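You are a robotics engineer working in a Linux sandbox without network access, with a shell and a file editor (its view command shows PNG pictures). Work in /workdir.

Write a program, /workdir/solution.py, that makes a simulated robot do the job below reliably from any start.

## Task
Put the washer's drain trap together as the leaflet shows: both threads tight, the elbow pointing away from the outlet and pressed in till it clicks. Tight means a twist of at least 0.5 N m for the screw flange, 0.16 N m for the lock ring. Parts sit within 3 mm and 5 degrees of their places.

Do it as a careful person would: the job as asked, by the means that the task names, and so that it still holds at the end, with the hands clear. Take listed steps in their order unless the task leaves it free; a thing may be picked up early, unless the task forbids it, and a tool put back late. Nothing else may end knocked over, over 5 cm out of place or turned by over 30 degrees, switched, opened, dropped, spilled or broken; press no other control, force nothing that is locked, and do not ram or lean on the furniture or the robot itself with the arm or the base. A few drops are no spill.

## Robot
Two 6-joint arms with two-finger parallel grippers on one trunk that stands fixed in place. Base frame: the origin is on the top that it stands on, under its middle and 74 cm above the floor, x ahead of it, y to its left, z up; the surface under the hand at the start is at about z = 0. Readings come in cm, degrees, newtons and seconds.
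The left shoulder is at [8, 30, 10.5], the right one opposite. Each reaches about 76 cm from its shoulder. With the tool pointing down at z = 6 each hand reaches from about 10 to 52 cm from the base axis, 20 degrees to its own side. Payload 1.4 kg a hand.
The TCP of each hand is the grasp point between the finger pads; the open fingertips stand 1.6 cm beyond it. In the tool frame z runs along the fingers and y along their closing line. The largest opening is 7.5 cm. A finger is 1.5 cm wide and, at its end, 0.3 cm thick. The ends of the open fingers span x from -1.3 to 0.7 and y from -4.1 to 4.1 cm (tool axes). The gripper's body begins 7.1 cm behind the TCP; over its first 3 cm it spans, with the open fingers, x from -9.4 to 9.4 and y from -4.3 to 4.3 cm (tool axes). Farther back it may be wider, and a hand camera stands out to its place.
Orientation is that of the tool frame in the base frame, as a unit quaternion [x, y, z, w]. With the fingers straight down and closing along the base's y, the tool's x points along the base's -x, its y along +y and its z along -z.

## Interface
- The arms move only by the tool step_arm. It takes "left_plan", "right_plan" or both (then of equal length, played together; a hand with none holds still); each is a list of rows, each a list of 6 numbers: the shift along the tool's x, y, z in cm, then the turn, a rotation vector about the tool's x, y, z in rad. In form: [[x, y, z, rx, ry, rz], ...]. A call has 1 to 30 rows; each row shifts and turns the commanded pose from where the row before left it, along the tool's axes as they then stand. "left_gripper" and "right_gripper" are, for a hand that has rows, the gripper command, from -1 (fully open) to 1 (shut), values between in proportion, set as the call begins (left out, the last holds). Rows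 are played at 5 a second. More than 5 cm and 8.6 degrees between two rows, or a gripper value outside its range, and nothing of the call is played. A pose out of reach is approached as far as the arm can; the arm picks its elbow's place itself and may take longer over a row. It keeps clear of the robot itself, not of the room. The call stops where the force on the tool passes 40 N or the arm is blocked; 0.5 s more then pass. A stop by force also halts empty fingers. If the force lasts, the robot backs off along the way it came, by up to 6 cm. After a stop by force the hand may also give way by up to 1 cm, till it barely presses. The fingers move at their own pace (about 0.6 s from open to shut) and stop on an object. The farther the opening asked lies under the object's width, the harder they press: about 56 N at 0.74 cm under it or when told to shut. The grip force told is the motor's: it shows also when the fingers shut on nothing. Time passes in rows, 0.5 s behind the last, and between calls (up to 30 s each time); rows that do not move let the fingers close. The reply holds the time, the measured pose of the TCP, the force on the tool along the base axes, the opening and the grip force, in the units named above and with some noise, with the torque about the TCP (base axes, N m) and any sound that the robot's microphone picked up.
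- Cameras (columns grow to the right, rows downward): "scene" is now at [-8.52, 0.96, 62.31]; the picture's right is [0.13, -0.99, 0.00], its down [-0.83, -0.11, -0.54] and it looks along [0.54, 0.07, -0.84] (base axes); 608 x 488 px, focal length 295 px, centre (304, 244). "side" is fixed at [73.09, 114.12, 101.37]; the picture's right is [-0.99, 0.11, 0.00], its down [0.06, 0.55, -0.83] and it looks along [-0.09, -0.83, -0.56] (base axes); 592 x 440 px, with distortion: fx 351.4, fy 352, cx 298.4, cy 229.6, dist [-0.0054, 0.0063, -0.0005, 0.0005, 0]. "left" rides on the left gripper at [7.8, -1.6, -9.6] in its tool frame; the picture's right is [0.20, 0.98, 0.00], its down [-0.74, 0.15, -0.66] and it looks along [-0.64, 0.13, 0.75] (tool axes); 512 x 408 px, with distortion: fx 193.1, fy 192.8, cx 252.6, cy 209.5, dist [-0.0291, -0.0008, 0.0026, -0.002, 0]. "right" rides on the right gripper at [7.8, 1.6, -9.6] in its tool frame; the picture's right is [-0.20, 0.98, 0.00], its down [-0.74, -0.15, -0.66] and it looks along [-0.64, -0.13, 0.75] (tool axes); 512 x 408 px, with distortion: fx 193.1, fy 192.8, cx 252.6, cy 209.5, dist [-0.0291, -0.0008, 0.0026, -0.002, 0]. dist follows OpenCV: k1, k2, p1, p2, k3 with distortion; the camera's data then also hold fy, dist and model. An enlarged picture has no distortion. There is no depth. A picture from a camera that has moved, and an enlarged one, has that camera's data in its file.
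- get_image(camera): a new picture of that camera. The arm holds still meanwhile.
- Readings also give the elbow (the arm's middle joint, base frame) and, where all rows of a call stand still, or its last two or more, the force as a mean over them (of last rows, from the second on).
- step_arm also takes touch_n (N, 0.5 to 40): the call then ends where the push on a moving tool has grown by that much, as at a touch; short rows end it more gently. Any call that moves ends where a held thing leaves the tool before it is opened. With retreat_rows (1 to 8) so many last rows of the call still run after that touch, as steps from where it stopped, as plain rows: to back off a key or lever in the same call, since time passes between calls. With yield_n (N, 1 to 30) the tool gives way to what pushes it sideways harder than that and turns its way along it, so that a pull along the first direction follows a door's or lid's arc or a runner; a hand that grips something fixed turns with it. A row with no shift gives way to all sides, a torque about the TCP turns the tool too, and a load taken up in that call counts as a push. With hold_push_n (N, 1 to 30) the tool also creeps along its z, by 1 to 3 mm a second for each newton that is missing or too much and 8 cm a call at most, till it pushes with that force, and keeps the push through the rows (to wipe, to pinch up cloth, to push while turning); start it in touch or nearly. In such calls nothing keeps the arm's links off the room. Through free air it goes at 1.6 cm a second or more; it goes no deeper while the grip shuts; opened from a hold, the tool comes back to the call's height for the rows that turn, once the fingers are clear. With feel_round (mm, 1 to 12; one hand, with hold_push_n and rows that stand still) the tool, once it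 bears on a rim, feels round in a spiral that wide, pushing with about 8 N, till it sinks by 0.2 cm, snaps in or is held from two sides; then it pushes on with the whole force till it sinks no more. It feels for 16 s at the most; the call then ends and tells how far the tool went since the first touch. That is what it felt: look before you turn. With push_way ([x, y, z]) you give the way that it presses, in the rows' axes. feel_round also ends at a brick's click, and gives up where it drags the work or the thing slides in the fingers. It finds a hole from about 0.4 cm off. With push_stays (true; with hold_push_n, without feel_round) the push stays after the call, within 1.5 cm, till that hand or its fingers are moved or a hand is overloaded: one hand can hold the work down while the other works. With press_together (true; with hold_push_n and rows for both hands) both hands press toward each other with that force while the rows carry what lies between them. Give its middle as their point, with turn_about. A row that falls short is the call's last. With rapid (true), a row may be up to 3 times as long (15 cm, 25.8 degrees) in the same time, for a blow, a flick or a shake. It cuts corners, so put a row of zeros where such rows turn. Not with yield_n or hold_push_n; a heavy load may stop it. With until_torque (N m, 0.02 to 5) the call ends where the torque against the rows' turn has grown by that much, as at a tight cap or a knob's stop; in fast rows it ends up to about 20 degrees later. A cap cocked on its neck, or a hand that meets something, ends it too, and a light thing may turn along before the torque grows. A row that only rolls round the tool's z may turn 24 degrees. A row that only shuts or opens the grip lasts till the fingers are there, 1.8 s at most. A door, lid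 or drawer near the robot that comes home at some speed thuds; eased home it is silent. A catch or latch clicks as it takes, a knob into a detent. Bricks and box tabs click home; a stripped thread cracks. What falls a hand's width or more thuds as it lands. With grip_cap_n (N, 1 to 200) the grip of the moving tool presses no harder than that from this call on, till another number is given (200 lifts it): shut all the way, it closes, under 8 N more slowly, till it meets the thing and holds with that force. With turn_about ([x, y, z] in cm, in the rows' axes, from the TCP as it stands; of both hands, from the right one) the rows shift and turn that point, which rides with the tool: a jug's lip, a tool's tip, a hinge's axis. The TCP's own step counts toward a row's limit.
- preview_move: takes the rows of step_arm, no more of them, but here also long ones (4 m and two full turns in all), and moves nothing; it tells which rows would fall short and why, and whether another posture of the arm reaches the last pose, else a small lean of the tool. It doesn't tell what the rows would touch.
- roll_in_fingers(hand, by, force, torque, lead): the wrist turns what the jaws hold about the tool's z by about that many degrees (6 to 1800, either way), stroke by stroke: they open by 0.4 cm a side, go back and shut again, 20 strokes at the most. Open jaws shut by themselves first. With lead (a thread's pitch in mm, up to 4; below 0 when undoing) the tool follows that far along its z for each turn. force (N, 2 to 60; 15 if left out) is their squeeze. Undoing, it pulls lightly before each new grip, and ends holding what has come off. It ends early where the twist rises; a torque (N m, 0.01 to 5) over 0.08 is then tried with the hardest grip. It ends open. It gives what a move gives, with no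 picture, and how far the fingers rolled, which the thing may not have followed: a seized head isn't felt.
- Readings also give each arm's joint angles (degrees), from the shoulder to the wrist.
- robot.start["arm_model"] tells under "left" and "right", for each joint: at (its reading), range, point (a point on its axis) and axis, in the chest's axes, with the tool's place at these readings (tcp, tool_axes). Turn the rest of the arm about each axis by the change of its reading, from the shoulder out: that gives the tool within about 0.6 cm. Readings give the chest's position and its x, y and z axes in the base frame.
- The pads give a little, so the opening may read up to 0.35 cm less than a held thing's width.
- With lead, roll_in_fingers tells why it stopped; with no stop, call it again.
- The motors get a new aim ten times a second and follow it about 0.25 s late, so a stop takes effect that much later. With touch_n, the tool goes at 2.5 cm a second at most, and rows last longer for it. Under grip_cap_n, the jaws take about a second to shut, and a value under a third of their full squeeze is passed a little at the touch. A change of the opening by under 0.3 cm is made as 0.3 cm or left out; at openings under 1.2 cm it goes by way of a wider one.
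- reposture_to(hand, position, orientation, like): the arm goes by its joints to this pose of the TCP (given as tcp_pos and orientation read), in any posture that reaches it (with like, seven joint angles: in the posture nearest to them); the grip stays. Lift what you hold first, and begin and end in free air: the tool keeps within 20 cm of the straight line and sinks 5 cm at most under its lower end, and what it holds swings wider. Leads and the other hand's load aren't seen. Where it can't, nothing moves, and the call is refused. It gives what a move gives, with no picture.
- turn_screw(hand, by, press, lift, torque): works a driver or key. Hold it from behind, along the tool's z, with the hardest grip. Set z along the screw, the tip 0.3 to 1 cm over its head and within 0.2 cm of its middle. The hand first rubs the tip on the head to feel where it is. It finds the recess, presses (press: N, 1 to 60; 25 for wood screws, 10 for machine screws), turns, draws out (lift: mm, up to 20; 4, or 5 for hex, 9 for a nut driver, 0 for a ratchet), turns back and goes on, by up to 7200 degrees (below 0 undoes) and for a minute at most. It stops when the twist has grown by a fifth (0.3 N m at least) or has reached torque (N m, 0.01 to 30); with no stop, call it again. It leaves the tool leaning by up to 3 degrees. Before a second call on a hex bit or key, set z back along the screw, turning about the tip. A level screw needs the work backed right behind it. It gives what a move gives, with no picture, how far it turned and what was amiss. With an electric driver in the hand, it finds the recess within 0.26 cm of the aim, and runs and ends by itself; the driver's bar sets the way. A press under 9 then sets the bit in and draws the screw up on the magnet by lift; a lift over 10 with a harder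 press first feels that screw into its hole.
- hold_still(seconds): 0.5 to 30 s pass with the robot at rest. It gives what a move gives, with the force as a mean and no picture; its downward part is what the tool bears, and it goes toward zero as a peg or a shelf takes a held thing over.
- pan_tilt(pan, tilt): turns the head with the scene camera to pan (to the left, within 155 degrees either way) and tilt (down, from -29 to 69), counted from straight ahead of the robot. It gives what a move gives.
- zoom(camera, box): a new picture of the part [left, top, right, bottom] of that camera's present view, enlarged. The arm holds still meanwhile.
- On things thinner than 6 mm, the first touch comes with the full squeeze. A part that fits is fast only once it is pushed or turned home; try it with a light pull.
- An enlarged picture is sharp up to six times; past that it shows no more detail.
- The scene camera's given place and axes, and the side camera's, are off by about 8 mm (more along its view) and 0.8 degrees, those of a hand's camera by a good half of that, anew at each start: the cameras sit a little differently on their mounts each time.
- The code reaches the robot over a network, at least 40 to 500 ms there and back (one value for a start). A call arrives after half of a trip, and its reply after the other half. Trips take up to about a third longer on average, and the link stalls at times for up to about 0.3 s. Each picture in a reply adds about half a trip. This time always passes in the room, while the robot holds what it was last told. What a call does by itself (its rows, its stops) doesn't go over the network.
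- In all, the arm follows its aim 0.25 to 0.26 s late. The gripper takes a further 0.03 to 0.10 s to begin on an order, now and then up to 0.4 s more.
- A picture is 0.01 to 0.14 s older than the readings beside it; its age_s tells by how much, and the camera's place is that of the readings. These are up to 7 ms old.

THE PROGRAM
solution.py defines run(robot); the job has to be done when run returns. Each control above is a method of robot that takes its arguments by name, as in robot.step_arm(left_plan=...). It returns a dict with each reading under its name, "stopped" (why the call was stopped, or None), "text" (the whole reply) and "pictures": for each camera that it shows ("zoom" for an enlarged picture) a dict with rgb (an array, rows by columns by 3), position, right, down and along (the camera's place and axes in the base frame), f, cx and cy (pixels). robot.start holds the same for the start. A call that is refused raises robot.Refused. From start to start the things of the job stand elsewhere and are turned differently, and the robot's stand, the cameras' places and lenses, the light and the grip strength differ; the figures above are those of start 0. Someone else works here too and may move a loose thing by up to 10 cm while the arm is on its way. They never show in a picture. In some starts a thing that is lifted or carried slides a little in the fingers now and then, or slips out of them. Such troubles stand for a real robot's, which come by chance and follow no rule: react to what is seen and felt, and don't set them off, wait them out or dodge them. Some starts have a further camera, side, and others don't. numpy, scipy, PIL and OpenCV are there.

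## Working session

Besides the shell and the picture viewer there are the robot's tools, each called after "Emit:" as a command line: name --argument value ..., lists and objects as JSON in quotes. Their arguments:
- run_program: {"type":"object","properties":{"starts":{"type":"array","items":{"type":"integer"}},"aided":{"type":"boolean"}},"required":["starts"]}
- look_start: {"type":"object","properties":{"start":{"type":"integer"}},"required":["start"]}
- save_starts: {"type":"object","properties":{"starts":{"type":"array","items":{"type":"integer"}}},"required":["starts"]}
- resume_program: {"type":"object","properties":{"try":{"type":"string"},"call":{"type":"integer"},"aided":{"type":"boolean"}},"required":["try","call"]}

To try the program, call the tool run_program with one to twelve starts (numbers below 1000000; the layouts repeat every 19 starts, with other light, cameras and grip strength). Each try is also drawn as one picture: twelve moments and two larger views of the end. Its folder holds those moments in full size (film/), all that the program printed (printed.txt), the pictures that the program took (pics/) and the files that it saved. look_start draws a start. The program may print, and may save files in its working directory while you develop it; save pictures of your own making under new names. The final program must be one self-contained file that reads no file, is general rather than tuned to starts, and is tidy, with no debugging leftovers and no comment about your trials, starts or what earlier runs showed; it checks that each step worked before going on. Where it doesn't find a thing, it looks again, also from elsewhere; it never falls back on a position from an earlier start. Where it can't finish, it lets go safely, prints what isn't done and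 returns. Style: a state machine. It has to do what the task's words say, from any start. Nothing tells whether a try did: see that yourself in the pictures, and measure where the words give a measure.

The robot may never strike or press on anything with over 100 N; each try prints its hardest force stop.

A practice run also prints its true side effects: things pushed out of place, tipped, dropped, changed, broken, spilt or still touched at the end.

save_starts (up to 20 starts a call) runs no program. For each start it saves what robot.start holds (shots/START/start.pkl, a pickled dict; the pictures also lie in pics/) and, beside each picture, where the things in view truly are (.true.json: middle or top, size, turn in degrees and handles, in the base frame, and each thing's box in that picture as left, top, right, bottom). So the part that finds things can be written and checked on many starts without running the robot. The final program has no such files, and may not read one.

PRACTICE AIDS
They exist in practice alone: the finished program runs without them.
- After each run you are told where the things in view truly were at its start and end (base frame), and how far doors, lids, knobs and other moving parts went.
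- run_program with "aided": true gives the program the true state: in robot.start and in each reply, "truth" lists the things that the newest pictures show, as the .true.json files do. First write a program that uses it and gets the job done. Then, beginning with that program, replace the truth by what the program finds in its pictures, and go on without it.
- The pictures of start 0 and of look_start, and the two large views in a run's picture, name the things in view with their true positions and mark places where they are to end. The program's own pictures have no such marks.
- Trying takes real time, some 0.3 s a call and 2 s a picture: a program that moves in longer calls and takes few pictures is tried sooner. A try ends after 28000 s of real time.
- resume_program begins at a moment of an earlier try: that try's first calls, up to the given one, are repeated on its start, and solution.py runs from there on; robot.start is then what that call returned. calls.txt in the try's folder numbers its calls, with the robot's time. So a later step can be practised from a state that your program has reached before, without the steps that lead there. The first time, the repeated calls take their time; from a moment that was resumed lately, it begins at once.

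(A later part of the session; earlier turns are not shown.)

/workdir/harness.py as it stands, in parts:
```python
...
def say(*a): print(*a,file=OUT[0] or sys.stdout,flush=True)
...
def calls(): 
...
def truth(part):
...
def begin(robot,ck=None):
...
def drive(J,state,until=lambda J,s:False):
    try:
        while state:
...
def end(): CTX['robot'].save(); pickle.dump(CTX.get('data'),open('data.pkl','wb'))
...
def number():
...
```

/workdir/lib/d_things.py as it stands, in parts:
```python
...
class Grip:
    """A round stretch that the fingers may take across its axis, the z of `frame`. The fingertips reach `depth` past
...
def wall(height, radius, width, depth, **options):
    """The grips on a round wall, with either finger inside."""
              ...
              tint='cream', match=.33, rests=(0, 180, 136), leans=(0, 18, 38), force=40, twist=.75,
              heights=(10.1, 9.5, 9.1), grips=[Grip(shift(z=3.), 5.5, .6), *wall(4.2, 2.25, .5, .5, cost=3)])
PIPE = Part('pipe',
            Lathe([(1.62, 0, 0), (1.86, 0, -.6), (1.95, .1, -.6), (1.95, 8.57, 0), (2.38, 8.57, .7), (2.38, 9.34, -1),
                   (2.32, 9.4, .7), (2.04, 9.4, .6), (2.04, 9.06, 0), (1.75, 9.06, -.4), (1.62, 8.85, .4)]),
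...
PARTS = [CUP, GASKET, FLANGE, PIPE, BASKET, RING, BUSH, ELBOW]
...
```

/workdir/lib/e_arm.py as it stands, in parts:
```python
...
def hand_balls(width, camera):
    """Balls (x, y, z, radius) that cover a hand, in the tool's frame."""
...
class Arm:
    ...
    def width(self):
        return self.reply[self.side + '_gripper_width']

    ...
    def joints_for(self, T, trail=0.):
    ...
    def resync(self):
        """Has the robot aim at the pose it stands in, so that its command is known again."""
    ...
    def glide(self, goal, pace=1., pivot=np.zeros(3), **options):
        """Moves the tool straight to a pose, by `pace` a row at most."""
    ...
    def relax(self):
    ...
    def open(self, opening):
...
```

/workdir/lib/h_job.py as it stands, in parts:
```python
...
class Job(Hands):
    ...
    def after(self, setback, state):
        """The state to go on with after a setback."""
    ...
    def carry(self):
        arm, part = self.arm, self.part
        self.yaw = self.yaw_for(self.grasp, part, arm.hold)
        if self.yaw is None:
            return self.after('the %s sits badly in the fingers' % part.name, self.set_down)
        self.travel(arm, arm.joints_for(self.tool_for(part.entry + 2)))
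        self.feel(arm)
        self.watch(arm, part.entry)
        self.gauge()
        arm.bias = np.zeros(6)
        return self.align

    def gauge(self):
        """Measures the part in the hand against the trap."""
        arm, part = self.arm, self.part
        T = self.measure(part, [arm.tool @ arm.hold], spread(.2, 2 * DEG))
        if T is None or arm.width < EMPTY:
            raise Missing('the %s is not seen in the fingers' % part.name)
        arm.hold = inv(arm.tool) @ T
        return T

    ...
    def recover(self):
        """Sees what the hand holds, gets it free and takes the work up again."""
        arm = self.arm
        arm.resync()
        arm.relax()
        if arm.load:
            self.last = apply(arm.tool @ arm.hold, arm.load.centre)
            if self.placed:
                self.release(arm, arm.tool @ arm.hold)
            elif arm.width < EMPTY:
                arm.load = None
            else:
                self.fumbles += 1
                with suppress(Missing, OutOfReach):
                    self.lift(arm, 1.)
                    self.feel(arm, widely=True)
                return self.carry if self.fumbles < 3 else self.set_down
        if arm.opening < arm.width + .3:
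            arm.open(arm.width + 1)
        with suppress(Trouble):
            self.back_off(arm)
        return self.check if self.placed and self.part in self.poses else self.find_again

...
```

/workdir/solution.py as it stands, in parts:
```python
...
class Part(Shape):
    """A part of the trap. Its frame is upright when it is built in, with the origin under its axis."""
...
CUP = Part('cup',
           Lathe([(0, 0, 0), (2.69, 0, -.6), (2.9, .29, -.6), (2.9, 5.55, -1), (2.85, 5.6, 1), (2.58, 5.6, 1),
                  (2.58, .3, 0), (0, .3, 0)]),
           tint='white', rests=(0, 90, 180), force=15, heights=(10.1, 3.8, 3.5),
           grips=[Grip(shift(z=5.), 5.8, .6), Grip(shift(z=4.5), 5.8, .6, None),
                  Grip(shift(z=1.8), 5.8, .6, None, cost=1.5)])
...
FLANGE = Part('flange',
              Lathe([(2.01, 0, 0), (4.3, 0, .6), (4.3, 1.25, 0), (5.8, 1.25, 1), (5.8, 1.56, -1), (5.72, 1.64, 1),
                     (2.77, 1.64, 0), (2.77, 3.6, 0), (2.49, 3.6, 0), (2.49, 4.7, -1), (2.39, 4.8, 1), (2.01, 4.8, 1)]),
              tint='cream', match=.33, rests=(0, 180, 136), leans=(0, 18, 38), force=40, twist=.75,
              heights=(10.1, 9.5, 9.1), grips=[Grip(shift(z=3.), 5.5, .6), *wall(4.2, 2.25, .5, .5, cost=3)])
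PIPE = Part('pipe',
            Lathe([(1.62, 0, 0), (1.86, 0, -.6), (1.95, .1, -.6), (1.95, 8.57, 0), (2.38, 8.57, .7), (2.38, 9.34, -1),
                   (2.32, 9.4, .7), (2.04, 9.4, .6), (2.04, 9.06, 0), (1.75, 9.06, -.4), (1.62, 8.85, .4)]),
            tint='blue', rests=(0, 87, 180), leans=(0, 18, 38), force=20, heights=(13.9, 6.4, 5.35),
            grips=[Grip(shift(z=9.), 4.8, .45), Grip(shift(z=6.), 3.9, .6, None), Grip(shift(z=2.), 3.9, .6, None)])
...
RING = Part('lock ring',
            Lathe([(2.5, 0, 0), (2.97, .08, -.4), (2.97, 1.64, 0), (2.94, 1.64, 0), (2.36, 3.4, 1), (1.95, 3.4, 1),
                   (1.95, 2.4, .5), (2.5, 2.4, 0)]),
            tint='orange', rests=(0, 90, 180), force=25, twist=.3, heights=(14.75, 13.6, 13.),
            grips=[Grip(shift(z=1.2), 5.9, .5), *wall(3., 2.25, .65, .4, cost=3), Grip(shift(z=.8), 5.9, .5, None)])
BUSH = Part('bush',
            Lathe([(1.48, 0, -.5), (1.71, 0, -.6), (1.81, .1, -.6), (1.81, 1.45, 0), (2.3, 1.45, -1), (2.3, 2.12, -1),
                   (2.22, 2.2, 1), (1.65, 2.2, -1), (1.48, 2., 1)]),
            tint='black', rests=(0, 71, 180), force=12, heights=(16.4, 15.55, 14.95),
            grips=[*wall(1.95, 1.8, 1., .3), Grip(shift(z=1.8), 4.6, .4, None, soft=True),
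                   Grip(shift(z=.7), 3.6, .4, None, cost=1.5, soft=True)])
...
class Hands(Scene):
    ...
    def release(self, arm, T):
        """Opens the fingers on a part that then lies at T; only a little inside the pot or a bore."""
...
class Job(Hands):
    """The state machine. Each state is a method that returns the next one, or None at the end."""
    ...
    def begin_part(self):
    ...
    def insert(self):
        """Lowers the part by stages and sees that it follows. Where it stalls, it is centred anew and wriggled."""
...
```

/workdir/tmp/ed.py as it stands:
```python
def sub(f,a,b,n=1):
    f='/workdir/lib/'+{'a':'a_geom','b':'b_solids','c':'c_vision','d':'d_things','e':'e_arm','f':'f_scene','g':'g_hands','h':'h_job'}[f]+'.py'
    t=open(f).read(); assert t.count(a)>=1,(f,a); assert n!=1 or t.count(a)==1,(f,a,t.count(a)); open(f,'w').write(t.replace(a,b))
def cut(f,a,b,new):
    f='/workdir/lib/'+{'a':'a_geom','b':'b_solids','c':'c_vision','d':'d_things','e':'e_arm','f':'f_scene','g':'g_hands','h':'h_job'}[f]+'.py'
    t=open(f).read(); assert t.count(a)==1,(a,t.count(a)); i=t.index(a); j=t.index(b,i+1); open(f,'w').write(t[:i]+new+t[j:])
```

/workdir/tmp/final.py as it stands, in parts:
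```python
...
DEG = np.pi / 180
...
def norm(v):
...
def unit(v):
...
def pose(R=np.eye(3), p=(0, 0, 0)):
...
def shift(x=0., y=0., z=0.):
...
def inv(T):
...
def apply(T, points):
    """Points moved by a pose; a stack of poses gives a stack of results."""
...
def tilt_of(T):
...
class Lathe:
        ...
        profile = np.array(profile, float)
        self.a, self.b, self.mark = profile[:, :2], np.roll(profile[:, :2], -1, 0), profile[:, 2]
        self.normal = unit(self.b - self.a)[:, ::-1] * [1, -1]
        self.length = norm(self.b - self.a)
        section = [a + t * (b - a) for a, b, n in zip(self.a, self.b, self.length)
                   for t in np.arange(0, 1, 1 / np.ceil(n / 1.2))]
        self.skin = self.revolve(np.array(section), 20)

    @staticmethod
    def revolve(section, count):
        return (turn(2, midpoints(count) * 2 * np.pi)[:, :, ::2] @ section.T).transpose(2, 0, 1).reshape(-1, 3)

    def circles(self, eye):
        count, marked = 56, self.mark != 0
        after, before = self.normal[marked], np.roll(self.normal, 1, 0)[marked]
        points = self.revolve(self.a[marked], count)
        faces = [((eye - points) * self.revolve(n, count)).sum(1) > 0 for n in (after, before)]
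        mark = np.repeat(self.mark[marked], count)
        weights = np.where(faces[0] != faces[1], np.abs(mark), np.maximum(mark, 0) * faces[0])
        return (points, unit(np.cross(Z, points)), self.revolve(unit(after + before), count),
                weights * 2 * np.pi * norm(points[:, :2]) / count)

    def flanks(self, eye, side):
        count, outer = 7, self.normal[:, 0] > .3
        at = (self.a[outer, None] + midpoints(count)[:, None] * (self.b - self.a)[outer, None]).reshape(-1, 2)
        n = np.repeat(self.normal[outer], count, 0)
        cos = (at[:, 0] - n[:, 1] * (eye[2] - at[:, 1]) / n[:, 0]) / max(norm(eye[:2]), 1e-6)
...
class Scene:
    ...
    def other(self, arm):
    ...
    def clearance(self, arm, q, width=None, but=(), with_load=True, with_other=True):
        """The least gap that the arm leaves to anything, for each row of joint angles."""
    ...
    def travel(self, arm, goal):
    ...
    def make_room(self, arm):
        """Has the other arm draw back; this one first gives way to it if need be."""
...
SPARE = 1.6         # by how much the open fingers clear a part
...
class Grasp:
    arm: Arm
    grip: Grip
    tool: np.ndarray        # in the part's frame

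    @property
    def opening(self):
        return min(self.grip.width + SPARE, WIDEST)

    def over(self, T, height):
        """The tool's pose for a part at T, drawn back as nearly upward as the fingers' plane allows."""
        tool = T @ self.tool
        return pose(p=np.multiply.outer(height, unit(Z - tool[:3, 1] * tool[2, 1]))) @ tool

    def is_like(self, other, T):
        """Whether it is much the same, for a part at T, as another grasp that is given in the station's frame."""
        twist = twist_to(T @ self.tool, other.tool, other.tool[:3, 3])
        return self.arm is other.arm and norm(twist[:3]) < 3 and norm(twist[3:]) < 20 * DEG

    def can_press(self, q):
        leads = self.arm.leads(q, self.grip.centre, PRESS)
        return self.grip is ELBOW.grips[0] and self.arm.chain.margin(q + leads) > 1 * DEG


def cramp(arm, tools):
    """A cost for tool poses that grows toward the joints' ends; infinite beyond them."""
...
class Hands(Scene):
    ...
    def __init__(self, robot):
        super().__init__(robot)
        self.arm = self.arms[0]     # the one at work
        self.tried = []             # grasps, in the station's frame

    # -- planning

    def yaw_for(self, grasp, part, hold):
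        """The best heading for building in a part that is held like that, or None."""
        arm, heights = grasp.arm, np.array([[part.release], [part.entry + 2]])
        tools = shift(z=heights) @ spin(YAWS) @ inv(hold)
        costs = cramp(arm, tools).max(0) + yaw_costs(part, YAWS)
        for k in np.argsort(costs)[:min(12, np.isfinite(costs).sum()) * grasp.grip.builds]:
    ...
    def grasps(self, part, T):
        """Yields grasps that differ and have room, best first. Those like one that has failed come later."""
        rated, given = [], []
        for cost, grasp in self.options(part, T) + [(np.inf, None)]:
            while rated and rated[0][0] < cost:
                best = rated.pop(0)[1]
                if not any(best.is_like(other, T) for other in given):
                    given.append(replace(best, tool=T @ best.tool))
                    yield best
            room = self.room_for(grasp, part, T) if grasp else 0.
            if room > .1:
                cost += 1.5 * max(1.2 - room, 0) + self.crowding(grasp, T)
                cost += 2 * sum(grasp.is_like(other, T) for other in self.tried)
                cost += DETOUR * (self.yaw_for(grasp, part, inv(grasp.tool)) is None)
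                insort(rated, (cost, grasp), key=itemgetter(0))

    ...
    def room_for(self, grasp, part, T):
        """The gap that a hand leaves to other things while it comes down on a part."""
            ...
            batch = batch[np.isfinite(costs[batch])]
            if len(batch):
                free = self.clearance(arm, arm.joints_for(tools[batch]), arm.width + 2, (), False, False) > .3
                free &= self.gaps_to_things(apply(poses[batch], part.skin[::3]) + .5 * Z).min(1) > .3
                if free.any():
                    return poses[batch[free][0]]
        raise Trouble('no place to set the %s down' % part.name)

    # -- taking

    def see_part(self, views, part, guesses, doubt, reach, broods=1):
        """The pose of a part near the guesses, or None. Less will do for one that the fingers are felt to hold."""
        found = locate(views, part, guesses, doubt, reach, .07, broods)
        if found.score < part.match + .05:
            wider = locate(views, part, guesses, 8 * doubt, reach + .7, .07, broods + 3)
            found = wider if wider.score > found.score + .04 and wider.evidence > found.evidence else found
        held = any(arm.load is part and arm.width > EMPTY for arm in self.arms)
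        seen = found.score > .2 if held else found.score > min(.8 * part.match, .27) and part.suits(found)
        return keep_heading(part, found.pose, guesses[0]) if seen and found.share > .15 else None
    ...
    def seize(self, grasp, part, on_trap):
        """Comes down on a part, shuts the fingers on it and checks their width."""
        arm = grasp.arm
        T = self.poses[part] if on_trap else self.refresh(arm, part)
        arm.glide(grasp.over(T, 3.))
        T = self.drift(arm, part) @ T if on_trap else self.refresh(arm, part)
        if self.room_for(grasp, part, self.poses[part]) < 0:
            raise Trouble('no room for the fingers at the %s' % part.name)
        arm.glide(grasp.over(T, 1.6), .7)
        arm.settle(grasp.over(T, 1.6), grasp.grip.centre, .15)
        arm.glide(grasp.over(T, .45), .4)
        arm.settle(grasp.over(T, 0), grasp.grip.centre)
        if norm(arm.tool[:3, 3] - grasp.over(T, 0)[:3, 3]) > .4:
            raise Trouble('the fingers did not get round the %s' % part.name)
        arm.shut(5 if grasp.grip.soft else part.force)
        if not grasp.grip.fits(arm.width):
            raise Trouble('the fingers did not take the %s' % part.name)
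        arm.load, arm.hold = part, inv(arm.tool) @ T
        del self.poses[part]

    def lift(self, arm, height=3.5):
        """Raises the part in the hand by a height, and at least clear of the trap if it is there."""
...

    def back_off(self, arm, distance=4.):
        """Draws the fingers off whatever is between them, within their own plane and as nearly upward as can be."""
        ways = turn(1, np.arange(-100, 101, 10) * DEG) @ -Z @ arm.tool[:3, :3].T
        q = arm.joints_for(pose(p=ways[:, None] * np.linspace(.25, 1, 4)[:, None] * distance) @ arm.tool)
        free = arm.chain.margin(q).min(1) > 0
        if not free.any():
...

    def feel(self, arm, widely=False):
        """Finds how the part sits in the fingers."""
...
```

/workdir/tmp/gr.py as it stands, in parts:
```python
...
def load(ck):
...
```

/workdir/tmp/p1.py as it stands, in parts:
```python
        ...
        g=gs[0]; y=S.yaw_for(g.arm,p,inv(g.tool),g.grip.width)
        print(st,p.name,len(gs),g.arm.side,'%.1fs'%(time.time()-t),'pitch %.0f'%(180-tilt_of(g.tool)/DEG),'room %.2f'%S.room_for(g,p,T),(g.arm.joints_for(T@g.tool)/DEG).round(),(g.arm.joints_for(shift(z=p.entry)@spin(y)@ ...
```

```bash
cd /workdir/tmp && python - <<'E'
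from ed import *
sub('g','''    tool: np.ndarray        # in the part's frame
''','''    tool: np.ndarray        # in the part's frame
    aloft: bool = False     # the other hand holds the part up
''')
sub('g','''        """The tool's pose for a part at T, drawn back as nearly upward as the fingers' plane allows."""
        tool = T @ self.tool
        return pose(p=np.multiply.outer(height, unit(Z - tool[:3, 1] * tool[2, 1]))) @ tool
''','''        """The tool's pose for a part at T, drawn back: as nearly upward as the fingers' plane allows, unless aloft."""
        tool = T @ self.tool
        back = -tool[:3, 2] if self.aloft else unit(Z - tool[:3, 1] * tool[2, 1])
        return pose(p=np.multiply.outer(height, back)) @ tool
''')
sub('g','''    # -- taking

''','''    def takeovers(self, giver):
        """The grasps that the other hand has room for on the part that this one holds, best first."""
        taker, options = self.other(giver), []
        held = hand_balls(giver.width + SPARE, giver.mount[:3, 3])
        centres = apply(inv(giver.hold), held[:, :3])
        for grip in giver.load.grips:
            hand = hand_balls(grip.width + SPARE, taker.mount[:3, 3])
            for cost, tool in zip(grip.costs, grip.tools) if grip.builds else []:
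                gap = (norm(apply(tool, hand[:, None, :3]) - centres) - hand[:, 3:] - held[:, 3]).min()
                options += [(cost - 2 * min(gap, 4), Grasp(taker, grip, tool, True))] * bool(gap > .8)
        return [grasp for _, grasp in sorted(options, key=itemgetter(0))]

    def meeting(self, giver):
        """A grasp for the other hand and a pose of the part in the air, to pass it over; None if there is none."""
        part, count, back = giver.load, 4000, shift(z=-np.array([[0.], [7]]))
        places = apply(giver.stand, self.random.uniform((18, -10, 14), (34, 10, 32), (count, 3)))
        poses = pose(Rotation.from_quat(self.random.normal(size=(count, 4))).as_matrix(), places)
        effort = cramp(giver, poses @ inv(giver.hold) @ back).max(0) + places[:, 2] / 10
        for grasp in self.takeovers(giver)[:60]:
            if self.yaw_for(grasp, part, inv(grasp.tool)) is not None:
                costs = effort + cramp(grasp.arm, poses @ grasp.tool @ back).max(0)
                for T in poses[np.argsort(costs)[:min(20, np.isfinite(costs).sum())]]:
                    q = giver.joints_for(T @ inv(giver.hold) @ back[:, 0])
                    if min(*self.clearance(giver, q, with_other=False) - 3, self.room_for(grasp, part, T) - 3) > 0:
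                        return grasp, T
        return None

    # -- taking

''')
sub('h','''            return self.after('the %s sits badly in the fingers' % part.name, self.set_down)
''','''            return self.after('the %s sits badly in the fingers' % part.name, self.hand_over)
''')
sub('h','''    def gauge(self):
''','''    def hand_over(self):
        """Passes the part to the other hand, which takes it the way it has to be held."""
        giver, part, meeting = self.arm, self.part, self.meeting(self.arm)
        if meeting is None:
            return self.set_down
        grasp, T = meeting
        self.make_room(giver)
        self.travel(giver, giver.joints_for(T @ inv(giver.hold)))
        self.feel(giver)
        T = giver.tool @ giver.hold
        grasp.arm.open(grasp.opening)
        self.travel(grasp.arm, grasp.arm.joints_for(grasp.over(T, 7.)))
        try:
            self.poses[part] = T
            self.seize(grasp, part, False)
            self.arm, self.grasp = grasp.arm, grasp
        finally:
            self.poses.pop(part, None)
            self.retire(self.other(self.arm))
        self.feel(self.arm)
        return self.carry

    def gauge(self):
''')
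sub('g','''    def back_off(self, arm, distance=4.):
''','''    @staticmethod
    def retire(arm):
        """Takes a hand straight back from a part that the other one keeps."""
        arm.load = None
        arm.resync()
        arm.relax()
        arm.open(max(arm.width + (.8 if arm.width < 2.5 else SPARE), arm.opening))
        arm.glide(arm.tool @ shift(z=-5.), .7)

    def back_off(self, arm, distance=4.):
''')
sub('d','''heights=(10.1, 9.5, 9.1), grips=[Grip(shift(z=3.), 5.5, .6), *wall(4.2, 2.25, .5, .5, cost=3)])''',
'''heights=(10.1, 9.5, 9.1),
              grips=[Grip(shift(z=3.), 5.5, .6), *wall(4.2, 2.25, .5, .5, cost=3),
                     *wall(.4, 4.1, .5, .4, pitch=None)])''')
E
cat > d3.py <<'E'
from gr import *
Refused=KeyError
J=load('../runs/047_start86/ck_0503_lockring_set_down.pkl'); t=time.process_time()
def gap(giver,g):
    held=hand_balls(giver.width+SPARE,giver.mount[:3,3]); c=apply(inv(giver.hold),held[:,:3]); h=hand_balls(g.opening,g.arm.mount[:3,3])
    return (norm(apply(g.tool,h[:,None,:3])-c)-h[:,3:]-held[:,3]).min()
def tell(J):
    t=time.process_time(); m=J.meeting(J.arm); p=J.arm.load
    if m is None: print(p.name,'none',len(J.takeovers(J.arm))); return
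    g,T=m; print(p.name,'grip',p.grips.index(g.grip),'pitch %.0f'%(180-tilt_of(g.tool)/DEG),'gap %.1f'%gap(J.arm,g),apply(inv(J.arm.stand),T[:3,3]),J.arm.joints_for(T@inv(J.arm.hold))/DEG,g.arm.joints_for(T@g.tool)/DEG,'cpu%.1f'%(time.process_time()-t))
tell(J)
for p in PARTS:
    for k,gr in enumerate(p.grips):
        if not gr.builds:
            for pitch in (110,145,-145,180):
                J.built=PARTS[:PARTS.index(p)]; keep=J.poses
                J.poses={a:b for a,b in keep.items() if a in J.built}
                J.arm.load=p; J.arm.hold=inv(gr.tool(.3,pitch*DEG)); J.arm.reply=dict(J.arm.reply); J.arm.reply[J.arm.side+'_gripper_width']=gr.width
                print(k,pitch,end=' '); tell(J); J.poses=keep
E
python d3.py
```

```text
lock ring grip 0 pitch 22 gap 3.6 [29.1  4.  28.1] [-20.8 -19.6 119.4  -1.8  62.5 -78.9] [ 55.6 -15.4 141.2 -58.7   4.1   5.7] cpu0.3
1 110 cup grip 0 pitch 22 gap 2.1 [24.1 -7.2 15. ] [-60.6 -13.7 120.    9.7  38.8  78.3] [ 88.8 -42.9 130.2  57.6  38.9 -97.4] cpu0.1
1 145 cup grip 0 pitch 22 gap 2.8 [30.5 -1.6 21.3] [-40.6  -4.5  98.1  19.1  45.9  13.1] [ 13.1 -16.9 115.7  25.2 -56.   64.2] cpu0.2
1 -145 cup grip 0 pitch 17 gap 3.6 [33.8  2.  30.9] [-32.1 -14.2 111.7  -4.8  38.3 -87.5] [ 21.9 -15.2 130.3 -50.7 -46.3  36.7] cpu0.2
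1 180 cup grip 0 pitch 22 gap 3.6 [24.4 -1.  28. ] [-43.1 -15.9 123.9 -35.9  50.2 -18.1] [ 22.3 -42.7 124.7  23.8 -41.   86. ] cpu0.1
2 110 cup grip 0 pitch 22 gap 2.9 [24.6 -7.2 14.1] [-53.1  -8.8 126.8 -18.1  34.6  12.2] [ 32.3 -27.4 105.5  66.  -13.   40.6] cpu0.1
2 145 cup grip 0 pitch 22 gap 4.0 [26.5 -2.7 16.8] [-53.1 -19.9 127.7  -5.4  22.4  22.4] [ 13.5 -26.  131.8  14.4 -56.6  54.5] cpu0.1
2 -145 cup grip 0 pitch 22 gap 4.1 [24.6  8.7 30.7] [ -18.9  -33.4  107.2   52.6   52.4 -104. ] [ 49.8 -31.4 126.3  -6.6 -10.5  73.6] cpu0.2
2 180 cup grip 0 pitch 22 gap 4.8 [29.9 -1.  17. ] [-32.9   2.2 132.6 -52.7  52.6 -33.3] [ 13.  -10.7 134.4  -6.1 -59.8  96.4] cpu0.2
3 110 flange grip 0 pitch 22 gap 3.0 [30.6 -1.9 18.6] [-43.6  -6.3  93.5  38.3  19.1  28.9] [ 18.3 -10.7 110.2  27.4 -61.   10.3] cpu0.4
3 145 flange grip 0 pitch 22 gap 3.6 [33.6 -8.  21.4] [-38.8   2.9  99.5  -2.   46.   31. ] [  4.8 -22.2 122.3  11.9 -58.6  36.9] cpu0.4
3 -145 flange grip 0 pitch 22 gap 3.8 [29.3 -3.7 30.3] [ -46.2  -12.3  135.5  -43.4   17.5 -105.8] [ 13.9 -29.8 125.4 -17.7 -61.6  31.2] cpu0.4
3 180 flange grip 0 pitch 22 gap 4.0 [22.9 -3.1 30.8] [-45.2 -29.7 122.9 -19.5  44.7  46.9] [ 18.5 -40.4 133.8 -19.8 -58.1  51.8] cpu0.3
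4 110 flange grip 0 pitch 22 gap 2.9 [26.2 -1.  19.1] [-37.2 -12.  103.7  48.6  65.1  51.8] [ 36.5 -19.5 100.2  60.4 -42.9 -72.2] cpu0.3
4 145 flange grip 0 pitch 27 gap 3.6 [32.5 -6.2 24.9] [-43.2   2.   76.4  66.9  44.9  96.3] [  14.9  -32.1  147.4  -26.1  -61.3 -104.7] cpu0.4
4 -145 flange grip 0 pitch 22 gap 3.8 [32.1  6.6 23.3] [-14.2   5.3  84.2  64.6  62.  -77.3] [ 44.   -9.3 138.2 -49.5  -8.9  51.5] cpu0.4
4 180 flange grip 0 pitch 22 gap 3.8 [26.5 -5.1 29.4] [-45.9 -20.1 127.3 -40.3  39.2 -38.2] [ 12.2 -26.2 101.7  56.2 -52.8  76.9] cpu0.4
1 110 pipe grip 0 pitch 32 gap 2.0 [32.9  7.6 16.2] [-66.2 -20.9 137.4 -24.9 -31.5  51.1] [ 29.7 -16.4 126.1 -11.4 -39.7  20.8] cpu0.1
1 145 pipe grip 0 pitch 32 gap 3.4 [25.5 -1.6 18.2] [-42.7   2.6  97.8  20.8  57.6  -2.2] [  8.1 -31.8 122.8  49.4 -48.1  83.3] cpu0.2
1 -145 pipe grip 0 pitch 32 gap 3.9 [29.4 -0.4 30.3] [-47.3  -6.  130.  -62.   17.9 -58.4] [  9.5 -32.5 109.6  47.7 -47.7 106.3] cpu0.2
1 180 pipe grip 0 pitch 32 gap 3.9 [24.8 -2.3 17. ] [-52.7  -7.3 131.7 -32.5  22.5 -18.7] [  1.1 -14.5 145.9 -17.8 -73.2  91.6] cpu0.1
2 110 pipe none 690
2 145 pipe none 725
2 -145 pipe none 749
2 180 pipe none 756
1 110 basket grip 0 pitch 22 gap 1.3 [20.   5.  15.8] [-36.4 -34.1 125.9  32.8  64.3  53.5] [  68.9  -13.2   95.5   66.9  -10.  -100.3] cpu0.1
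1 145 basket grip 0 pitch 22 gap 1.8 [31.4  1.4 21.3] [-44.2 -22.5 121.4  -0.1  26.6  34.6] [ 22.4 -14.9 119.1   4.6 -48.7  53.1] cpu0.2
1 -145 basket grip 0 pitch 22 gap 2.2 [24.3  6.3 22. ] [-30.6 -22.8 110.7  53.9  42.3 -99.5] [  42.4  -17.6  145.2  -35.3  -51.6 -108.5] cpu0.2
1 180 basket grip 0 pitch 27 gap 2.4 [28.3 -5.4 30.3] [-50.3 -14.7 110.7 -12.2  24.   -8.4] [  5.9 -20.8 114.   16.1 -72.6  80.7] cpu0.2
2 110 basket grip 0 pitch 22 gap 1.7 [20.6 -5.4 23.7] [-57.9 -17.8  99.7  39.1  38.8  62.7] [  75.8  -41.1  104.4   74.    11.5 -103.3] cpu0.1
2 145 basket grip 0 pitch 22 gap 2.7 [30.1 -4.2 23.2] [-35.7   6.4  82.2  40.9  63.7  13.3] [ 11.3 -20.4 112.   43.2 -52.2  85.2] cpu0.2
2 -145 basket grip 0 pitch 22 gap 3.1 [31.1 -1.6 21.8] [ -28.9    7.5   90.2   58.3   60.7 -113.5] [ 24.6 -32.6 137.8  -2.1 -27.6  93.6] cpu0.1
2 180 basket grip 0 pitch 22 gap 3.1 [31.   1.3 27.2] [-31.9 -22.9 126.5 -24.1  49.   14.9] [ 18.6  -9.3 122.2 -28.4 -60.3  78.1] cpu0.1
3 110 lock ring grip 0 pitch 22 gap 2.1 [23.9 -1.1 20. ] [-45.5 -11.6  95.4  56.6  48.7  74.4] [  59.8  -32.7  115.1   49.8   -6.7 -106.4] cpu0.3
3 145 lock ring grip 0 pitch 22 gap 2.8 [27.5 -5.8 23.1] [-40.9  -8.3 115.8 -16.1  51.5 -12.5] [ 17.7 -17.7  99.9  60.9 -44.   56.8] cpu0.3
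3 -145 lock ring grip 0 pitch 37 gap 3.9 [25.3  7.1 20.2] [-25.  -11.5  96.5  76.5  37.1 -79.9] [  42.3    3.1  139.8  -54.7  -57.2 -114.4] cpu0.5
3 180 lock ring grip 0 pitch 22 gap 3.7 [30.6  8.2 29.5] [-17.1 -35.2 130.5 -18.2  46.6 -39.1] [ 31.4   9.   79.   40.  -60.5  87.5] cpu0.3
2 110 bush grip 0 pitch 22 gap 2.2 [19.9  6.1 15.1] [-41.5 -33.5 120.2  45.   45.7  46. ] [ 56.7 -23.5 123.1  29.8 -35.  -78.7] cpu0.2
2 145 bush grip 1 pitch 22 gap 2.2 [23.   4.9 22.5] [-34.2 -37.4 123.9  17.8  51.5  16.7] [ 40.4 -25.5 125.2   8.3 -31.3  54.3] cpu0.3
2 -145 bush grip 0 pitch 22 gap 2.1 [26.7  4.7 25.3] [-26.4 -20.6 106.1  48.   46.9 -88.2] [  38.4  -17.   139.4  -30.2  -52.8 -104.5] cpu0.3
2 180 bush grip 1 pitch 22 gap 2.2 [28.1 -4.5 28.2] [-37.9  -4.1 117.1 -45.1  56.5 -31.7] [ 15.2 -35.6 128.2  10.  -47.   76.8] cpu0.2
3 110 bush grip 1 pitch 22 gap 2.0 [27.2  4.4 16.9] [-35.2 -31.2 125.9  18.4  36.7  16. ] [ 37.4  -1.9  93.3  50.5 -30.8  31.5] cpu0.2
3 145 bush grip 1 pitch 22 gap 2.1 [30.2 -3.9 30.7] [-41.3 -15.5  97.8  16.1  41.8  18.9] [ 14.5 -19.9  99.   39.5 -52.9  41. ] cpu0.3
3 -145 bush grip 0 pitch 22 gap 2.0 [32.   3.9 23.4] [ -24.7   -8.7   93.6   62.4   39.5 -114.2] [ 28.9  -4.6 132.4 -43.5 -37.4 106.1] cpu0.3
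3 180 bush grip 0 pitch 22 gap 2.1 [30.5 -0.9 25.3] [-32.9 -15.4 127.5 -34.9  51.1  -3.2] [ 18.7 -16.1 115.   11.6 -54.4  89.5] cpu0.2
2 110 elbow grip 1 pitch 22 gap 3.0 [28.2  1.5 16.4] [-55.9 -25.8 121.4  20.    7.1  42.7] [ 17.2   1.5 111.6  54.6 -64.8 101.6] cpu0.2
2 145 elbow grip 1 pitch 22 gap 2.9 [23.9  1.7 29. ] [-41.  -40.4 130.2  -3.1  51.9  70.8] [ 26.3 -34.5 117.1  39.4 -45.3 113.6] cpu0.2
2 -145 elbow grip 1 pitch 22 gap 2.7 [32.8  5.2 27.5] [-28.9 -31.1 125.2   3.4  22.3 -92.6] [ 37.  -20.6 136.7 -42.9 -36.9 -41. ] cpu0.3
2 180 elbow none 886
```

```bash
cd /workdir/tmp && python - <<'E'
from ed import *
cut('g','''    def takeovers(self, giver):''','''    # -- taking
''','''    def takeovers(self, giver):
        """Yields the grasps that the other hand could build in with and has room for beside this one, best first."""
        part, taker, options = giver.load, self.other(giver), []
        held = hand_balls(giver.width + SPARE, giver.mount[:3, 3])
        centres = apply(inv(giver.hold), held[:, :3])
        for grip in part.grips:
            hand = hand_balls(grip.width + SPARE, taker.mount[:3, 3])
            for cost, tool in zip(grip.costs, grip.tools) if grip.builds else []:
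                gap = (norm(apply(tool, hand[:, None, :3]) - centres) - hand[:, 3:] - held[:, 3]).min()
                options.append((cost - 2 * min(gap, 4), gap, Grasp(taker, grip, tool, True)))
        for _, gap, grasp in sorted(options, key=itemgetter(0)):
            if gap > .8 and self.yaw_for(grasp, part, inv(grasp.tool)) is not None:
                yield grasp

    def meeting(self, giver):
        """A grasp for the other hand and a pose of the part in the air, to pass it over; None if there is none."""
        count, back = 4000, shift(z=-np.array([[0.], [7]]))
        places = apply(giver.stand, self.random.uniform((18, -10, 14), (34, 10, 32), (count, 3)))
        poses = pose(Rotation.from_quat(self.random.normal(size=(count, 4))).as_matrix(), places)
        q = giver.joints_for(poses @ inv(giver.hold) @ back)
        effort = cramp(giver, poses @ inv(giver.hold) @ back).max(0) + places[:, 2] / 10
        for grasp in islice(self.takeovers(giver), 40):
            costs = effort + cramp(grasp.arm, poses @ grasp.tool @ back).max(0)
            for k in np.argsort(costs)[:min(20, np.isfinite(costs).sum())]:
                if min(*self.clearance(giver, q[:, k], with_other=False), self.room_for(grasp, giver.load, poses[k])) > 3:
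                    return grasp, poses[k]
        return None

''')
sub('g','''        if self.room_for(grasp, part, self.poses[part]) < 0:
''','''        if self.room_for(grasp, part, self.poses[part]) < -self.leeway:
''')
sub('g','''            room = self.room_for(grasp, part, T) if grasp else 0.
            if room > .1:
''','''            room = self.room_for(grasp, part, T) if grasp else -1.
            if room > .1 - self.leeway / 2:
''')
sub('g','''        self.tried = []             # grasps, in the station's frame

''','''        self.tried = []             # grasps, in the station's frame
        self.setbacks = 0           # with the part in work

    @property
    def leeway(self):
        """By how much a hand may brush what lies next to a part, once other ways have failed."""
        return np.clip(.1 * (self.setbacks - 1), 0, .5)

''')
sub('h','''                    self.lift(arm, 1.)
''','''                    self.lift(arm, 2.)
''')
E
grep -n "^from\|^import" ../lib/a_geom.py; grep -n "def apply" -A6 ../lib/a_geom.py
```

```text
1:import re
2:from bisect import insort
3:from contextlib import suppress
4:from dataclasses import dataclass, replace
5:from itertools import compress, product
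6:from operator import itemgetter
8:import cv2
9:import numpy as np
10:from numpy.lib.stride_tricks import sliding_window_view
11:from scipy.optimize import least_squares
12:from scipy.spatial import ConvexHull
13:from scipy.spatial.transform import Rotation
65:def apply(T, points):
66-    """Points moved by a pose; a stack of poses gives a stack of results."""
67-    moved = np.asarray(points) @ np.swapaxes(T[..., :3, :3], -1, -2)
68-    return moved + (T[..., None, :3, 3] if np.ndim(points) > 1 else T[..., :3, 3])
69-
70-
71-def nudge(T, twist, pivot):
```

```bash
cd /workdir && sed -i 's/from itertools import compress, product/from itertools import compress, islice, product/' lib/a_geom.py && cat > fliptest.py <<'E'
import sys; sys.path.insert(0,'/workdir')
from harness import *
import harness, d_things
def run(robot):
    J,s=begin(robot); rng=np.random.default_rng(number())
    s=drive(J,s,lambda J,s:s==J.pick)
    order=[[5,0,2,6,3,4,7],[6,2,5,4,7,0,3]][number()%2]
    real_take, real_unrest = Job.takeovers, Part.unrest
    def odd(J,giver):
        part,taker,options=giver.load,J.other(giver),[]
        held=hand_balls(giver.width+SPARE,giver.mount[:3,3]); centres=apply(inv(giver.hold),held[:,:3])
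        grip=[g for g in part.grips if not g.builds][-1]
        hand=hand_balls(grip.width+SPARE,taker.mount[:3,3])
        for tool in grip.tools:
            if tool[2,2]<.8: continue
            gap=(norm(apply(tool,hand[:,None,:3])-centres)-hand[:,3:]-held[:,3]).min()
            if gap>.8: options.append((-3*tool[2,2]-2*min(gap,4),Grasp(taker,grip,tool,True)))
        for _,g in sorted(options,key=itemgetter(0)): yield g
    for k in order:
        if time.time()-harness.T0>2400: break
        J.built=PARTS[:k]; J.begin_part(); part=PARTS[k]; J.faults=[]
        for p in J.built: J.poses.setdefault(p,shift(-60,0,0))
        done=lambda J,s: s in (J.give_up,J.align) or len(J.built)!=k
        s=drive(J,J.pick,lambda J,s:s==J.carry or done(J,s))
        if s!=J.carry: say('FLIP',part.name,'not picked'); continue
        first=J.arm; Job.takeovers=odd; c0=calls()
        s=drive(J,J.hand_over,lambda J,s:s in (J.carry,J.set_down,J.pick) or done(J,s))
        Job.takeovers=real_take
        say('FLIP',part.name,'first pass',J.arm is not first,s.__name__,'calls',calls()-c0)
        if J.arm is not first and s==J.carry and part in (CUP,FLANGE,RING,BUSH,PIPE):
            Part.unrest=lambda self,R: np.where(R[:,2,2]<-.99,0,np.inf)
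            s=drive(J,J.set_down,lambda J,s:s in (J.pick,J.carry) or done(J,s)); Part.unrest=real_unrest
            say('FLIP',part.name,'lies',truth(part))
        c0=calls(); J.setbacks=1
        s=drive(J,s,done)
        say('FLIP result',part.name,'->',s and s.__name__,'setbacks',J.setbacks,'calls',calls()-c0)
        J.built=PARTS[:k]; J.placed=False
        if J.arm.load:
            J.setbacks=10; drive(J,J.set_down,lambda J,s:s in (J.pick,J.check,J.give_up,J.align))
        if J.arm.load: J.release(J.arm,J.arm.tool@J.arm.hold)
    end()
E
cp fliptest.py solution.py
```

```text
(no output)
```

Emit:
run_program --starts '[86,87]' --aided true

```text
start 86: the program ran to its end; ended at 1780 s after 1026 calls; force stops 0; side effects: none; picture: runs/048_start86/film.png
truly, at the start (base frame, cm): water seal cup middle [40.3, -18.4, 3.7], turned -52.0 degrees; flange gasket middle [40.0, 18.0, 2.4], turned -90.0 degrees; odour pipe middle [38.7, -27.5, 5.6], turned -152.0 degrees; lint basket middle [14.6, -1.5, 2.7], turned -119.0 degrees; rubber bush middle [24.1, 10.9, 2.0], turned -23.0 degrees; screw flange middle [25.0, -25.3, 3.3], turned 171.0 degrees; lock ring middle [25.8, 24.0, 2.6], turned 81.0 degrees; hose elbow middle [15.9, -11.9, 1.7], turned -113.0 degrees; trap pot middle [36.5, -2.4, 5.5], turned -90.0 degrees; trap board middle [34.5, -3.0, 1.5], turned -90.0 degrees; yellow t-shirt middle [35.0, -58.1, 0.2], its own corners (two of the hem, then the upper outer ends) [[51.7, -35.0, 0.2], [18.4, -35.0, 0.2], [9.8, -69.6, 0.3], [60.2, -69.6, 0.3]], the middle of its top edge [35.0, -78.4, 0.2], 100% lying open; trap leaflet middle [62.2, 3.6, 13.3], turned -90.0 degrees; clothes tray middle [65.6, 7.2, -16.7],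 turned -90.0 degrees
truly, at the end (base frame, cm): water seal cup middle [13.4, 7.0, 2.8], turned 96.0 degrees; flange gasket middle [40.0, 18.0, 2.4], turned -90.0 degrees; odour pipe middle [43.2, -20.1, 5.6], turned 117.0 degrees; lint basket middle [16.5, -3.1, 2.7], turned -132.0 degrees; rubber bush middle [14.6, -19.6, 1.1], turned 63.0 degrees; screw flange middle [31.5, -19.9, 3.3], turned -126.0 degrees; lock ring middle [28.1, 17.4, 2.6], turned -44.0 degrees; hose elbow middle [19.6, -11.9, 1.9], turned 82.0 degrees; trap pot middle [36.5, -2.4, 5.5], turned -90.0 degrees; trap board middle [34.5, -3.0, 1.5], turned -90.0 degrees; trap leaflet middle [62.2, 3.6, 13.3], turned -90.0 degrees
Setback: no way to take the lock ring.
Setback: the fingers did not take the lock ring.
Setback: the lock ring sits badly in the fingers.
Setback: the bush was not found.
Setback: the bush sits badly in the fingers.
Setback: the left arm cannot reach.
Setback: the bush sits badly in the fingers.
Setback: the left arm cannot reach.
Setback: the bush sits badly in the fingers.
Setback: the left arm cannot reach.
Setback: the pipe sits badly in the fingers.
Setback: the basket sits badly in the fingers.
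Setback: the elbow sits badly in the fingers.
Setback: the elbow sits badly in the fingers.

start 87: the program ran to its end; ended at 1998 s after 1104 calls; force stops 0; side effects: none; picture: runs/048_start87/film.png
truly, at the start (base frame, cm): water seal cup middle [42.5, -17.5, 3.7], turned -90.0 degrees; flange gasket middle [40.0, 18.0, 2.4], turned -90.0 degrees; odour pipe middle [42.9, -27.4, 5.6], turned -82.0 degrees; lint basket middle [12.7, -3.0, 2.7], turned 107.0 degrees; rubber bush middle [24.5, 1.0, 2.0], turned -90.0 degrees; screw flange middle [29.7, -24.8, 3.3], turned -166.0 degrees; lock ring middle [24.9, 19.2, 2.6], turned -19.0 degrees; hose elbow middle [17.6, -12.1, 1.9], turned 175.0 degrees; trap pot middle [36.5, -2.4, 5.5], turned -90.0 degrees; trap board middle [34.5, -3.0, 1.5], turned -90.0 degrees; yellow t-shirt middle [35.0, -58.1, 0.2], its own corners (two of the hem, then the upper outer ends) [[51.7, -35.0, 0.2], [18.4, -35.0, 0.2], [9.8, -69.6, 0.3], [60.2, -69.6, 0.3]], the middle of its top edge [35.0, -78.4, 0.2], 100% lying open; trap leaflet middle [64.2, -8.7, 13.3], turned -99.0 degrees
truly, at the end (base frame, cm): water seal cup middle [42.5, -17.5, 3.7], turned -90.0 degrees; flange gasket middle [40.0, 18.0, 2.4], turned -90.0 degrees; odour pipe middle [42.9, -27.4, 5.6], turned -82.0 degrees; lint basket middle [12.7, -3.0, 2.7], turned 107.0 degrees; rubber bush middle [72.0, 13.3, 1.1], turned -40.0 degrees; screw flange middle [31.6, -20.1, 3.3], turned -155.0 degrees; lock ring middle [25.5, 11.2, 2.6], turned -95.0 degrees; hose elbow middle [17.6, -12.1, 1.9], turned 175.0 degrees; trap pot middle [36.5, -2.4, 5.5], turned -90.0 degrees; trap board middle [34.5, -3.0, 1.5], turned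 -90.0 degrees; trap leaflet middle [64.2, -8.7, 13.3], turned -99.0 degrees; yellow t-shirt middle [35.0, -58.1, 0.2], its own corners (two of the hem, then the upper outer ends) [[51.7, -35.0, 0.2], [18.4, -35.0, 0.2], [9.8, -69.6, 0.3], [60.2, -69.6, 0.3]], the middle of its top edge [35.0, -78.4, 0.2], 100% lying open
Setback: the bush sits badly in the fingers.
Setback: the right arm cannot reach.
Setback: the bush sits badly in the fingers.
Setback: the right hand lost what it held.
Setback: the bush was not found.
Setback: the bush was not found.
Setback: the bush was not found.
Setback: no way to take the lock ring.
Setback: the lock ring sits badly in the fingers.
```

```bash
cd /workdir && cp tmp/solution_047.py solution.py && for s in 86 87; do echo "== $s"; grep -E "^(FLIP|PRINT|   at)" runs/048_start$s/out.txt | sed -E 's/  +/ /g' | cut -c1-130; done
```

```text
== 86
FLIP lock ring first pass True carry calls 22
FLIP lock ring lies TRUE [-21.7 11.5 1.7] t180 y-84.0
PRINT Setback: no way to take the lock ring.
 at approach:285 < pick:116
PRINT Setback: the fingers did not take the lock ring.
 at seize:303 < pick:118
PRINT Setback: the lock ring sits badly in the fingers.
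FLIP result lock ring -> align setbacks 4 calls 90
FLIP cup first pass True carry calls 26
FLIP cup lies TRUE [-21.4 9.8 3.2] t174 y91.0
FLIP result cup -> align setbacks 1 calls 20
FLIP flange first pass False set_down calls 0
FLIP result flange -> align setbacks 1 calls 36
FLIP bush first pass True carry calls 21
PRINT Setback: the bush was not found.
 at find_again:106
FLIP bush lies TRUE [-12.4 -1.5 2. ] t180 y-56.0
PRINT Setback: the bush sits badly in the fingers.
PRINT Setback: the left arm cannot reach.
 at trace:246 < glide:253 < retire:334 < hand_over:158
PRINT Setback: the bush sits badly in the fingers.
PRINT Setback: the left arm cannot reach.
 at trace:246 < glide:253 < seize:291 < hand_over:154
PRINT Setback: the bush sits badly in the fingers.
PRINT Setback: the left arm cannot reach.
 at trace:246 < glide:253 < seize:291 < hand_over:154
FLIP result bush -> align setbacks 7 calls 90
FLIP pipe first pass True carry calls 24
FLIP pipe lies TRUE [-10.6 11.2 5.6] t180 y-84.0
PRINT Setback: the pipe sits badly in the fingers.
FLIP result pipe -> align setbacks 2 calls 43
FLIP basket first pass True carry calls 25
PRINT Setback: the basket sits badly in the fingers.
FLIP result basket -> align setbacks 2 calls 29
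FLIP elbow first pass True carry calls 21
PRINT Setback: the elbow sits badly in the fingers.
PRINT Setback: the elbow sits badly in the fingers.
FLIP result elbow -> align setbacks 3 calls 60
== 87
FLIP bush first pass True carry calls 25
FLIP bush lies TRUE [-19.8 11.3 1.1] t180 y-152.0
PRINT Setback: the bush sits badly in the fingers.
PRINT Setback: the right arm cannot reach.
 at trace:246 < glide:253 < retire:334 < hand_over:158
PRINT Setback: the bush sits badly in the fingers.
PRINT Setback: the right hand lost what it held.
 at send:195 < send:20 < settle:275 < seize:298 < hand_over:154
PRINT Setback: the bush was not found.
 at find_again:106
PRINT Setback: the bush was not found.
 at find_again:106
PRINT Setback: the bush was not found.
 at find_again:106
FLIP result bush -> give_up setbacks 20 calls 344
FLIP flange first pass False set_down calls 0
FLIP result flange -> align setbacks 1 calls 121
FLIP lock ring first pass True carry calls 22
FLIP lock ring lies TRUE [-21.1 10.1 1.7] t180 y-3.0
PRINT Setback: no way to take the lock ring.
 at approach:285 < pick:116
PRINT Setback: the lock ring sits badly in the fingers.
FLIP result lock ring -> align setbacks 3 calls 142
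```

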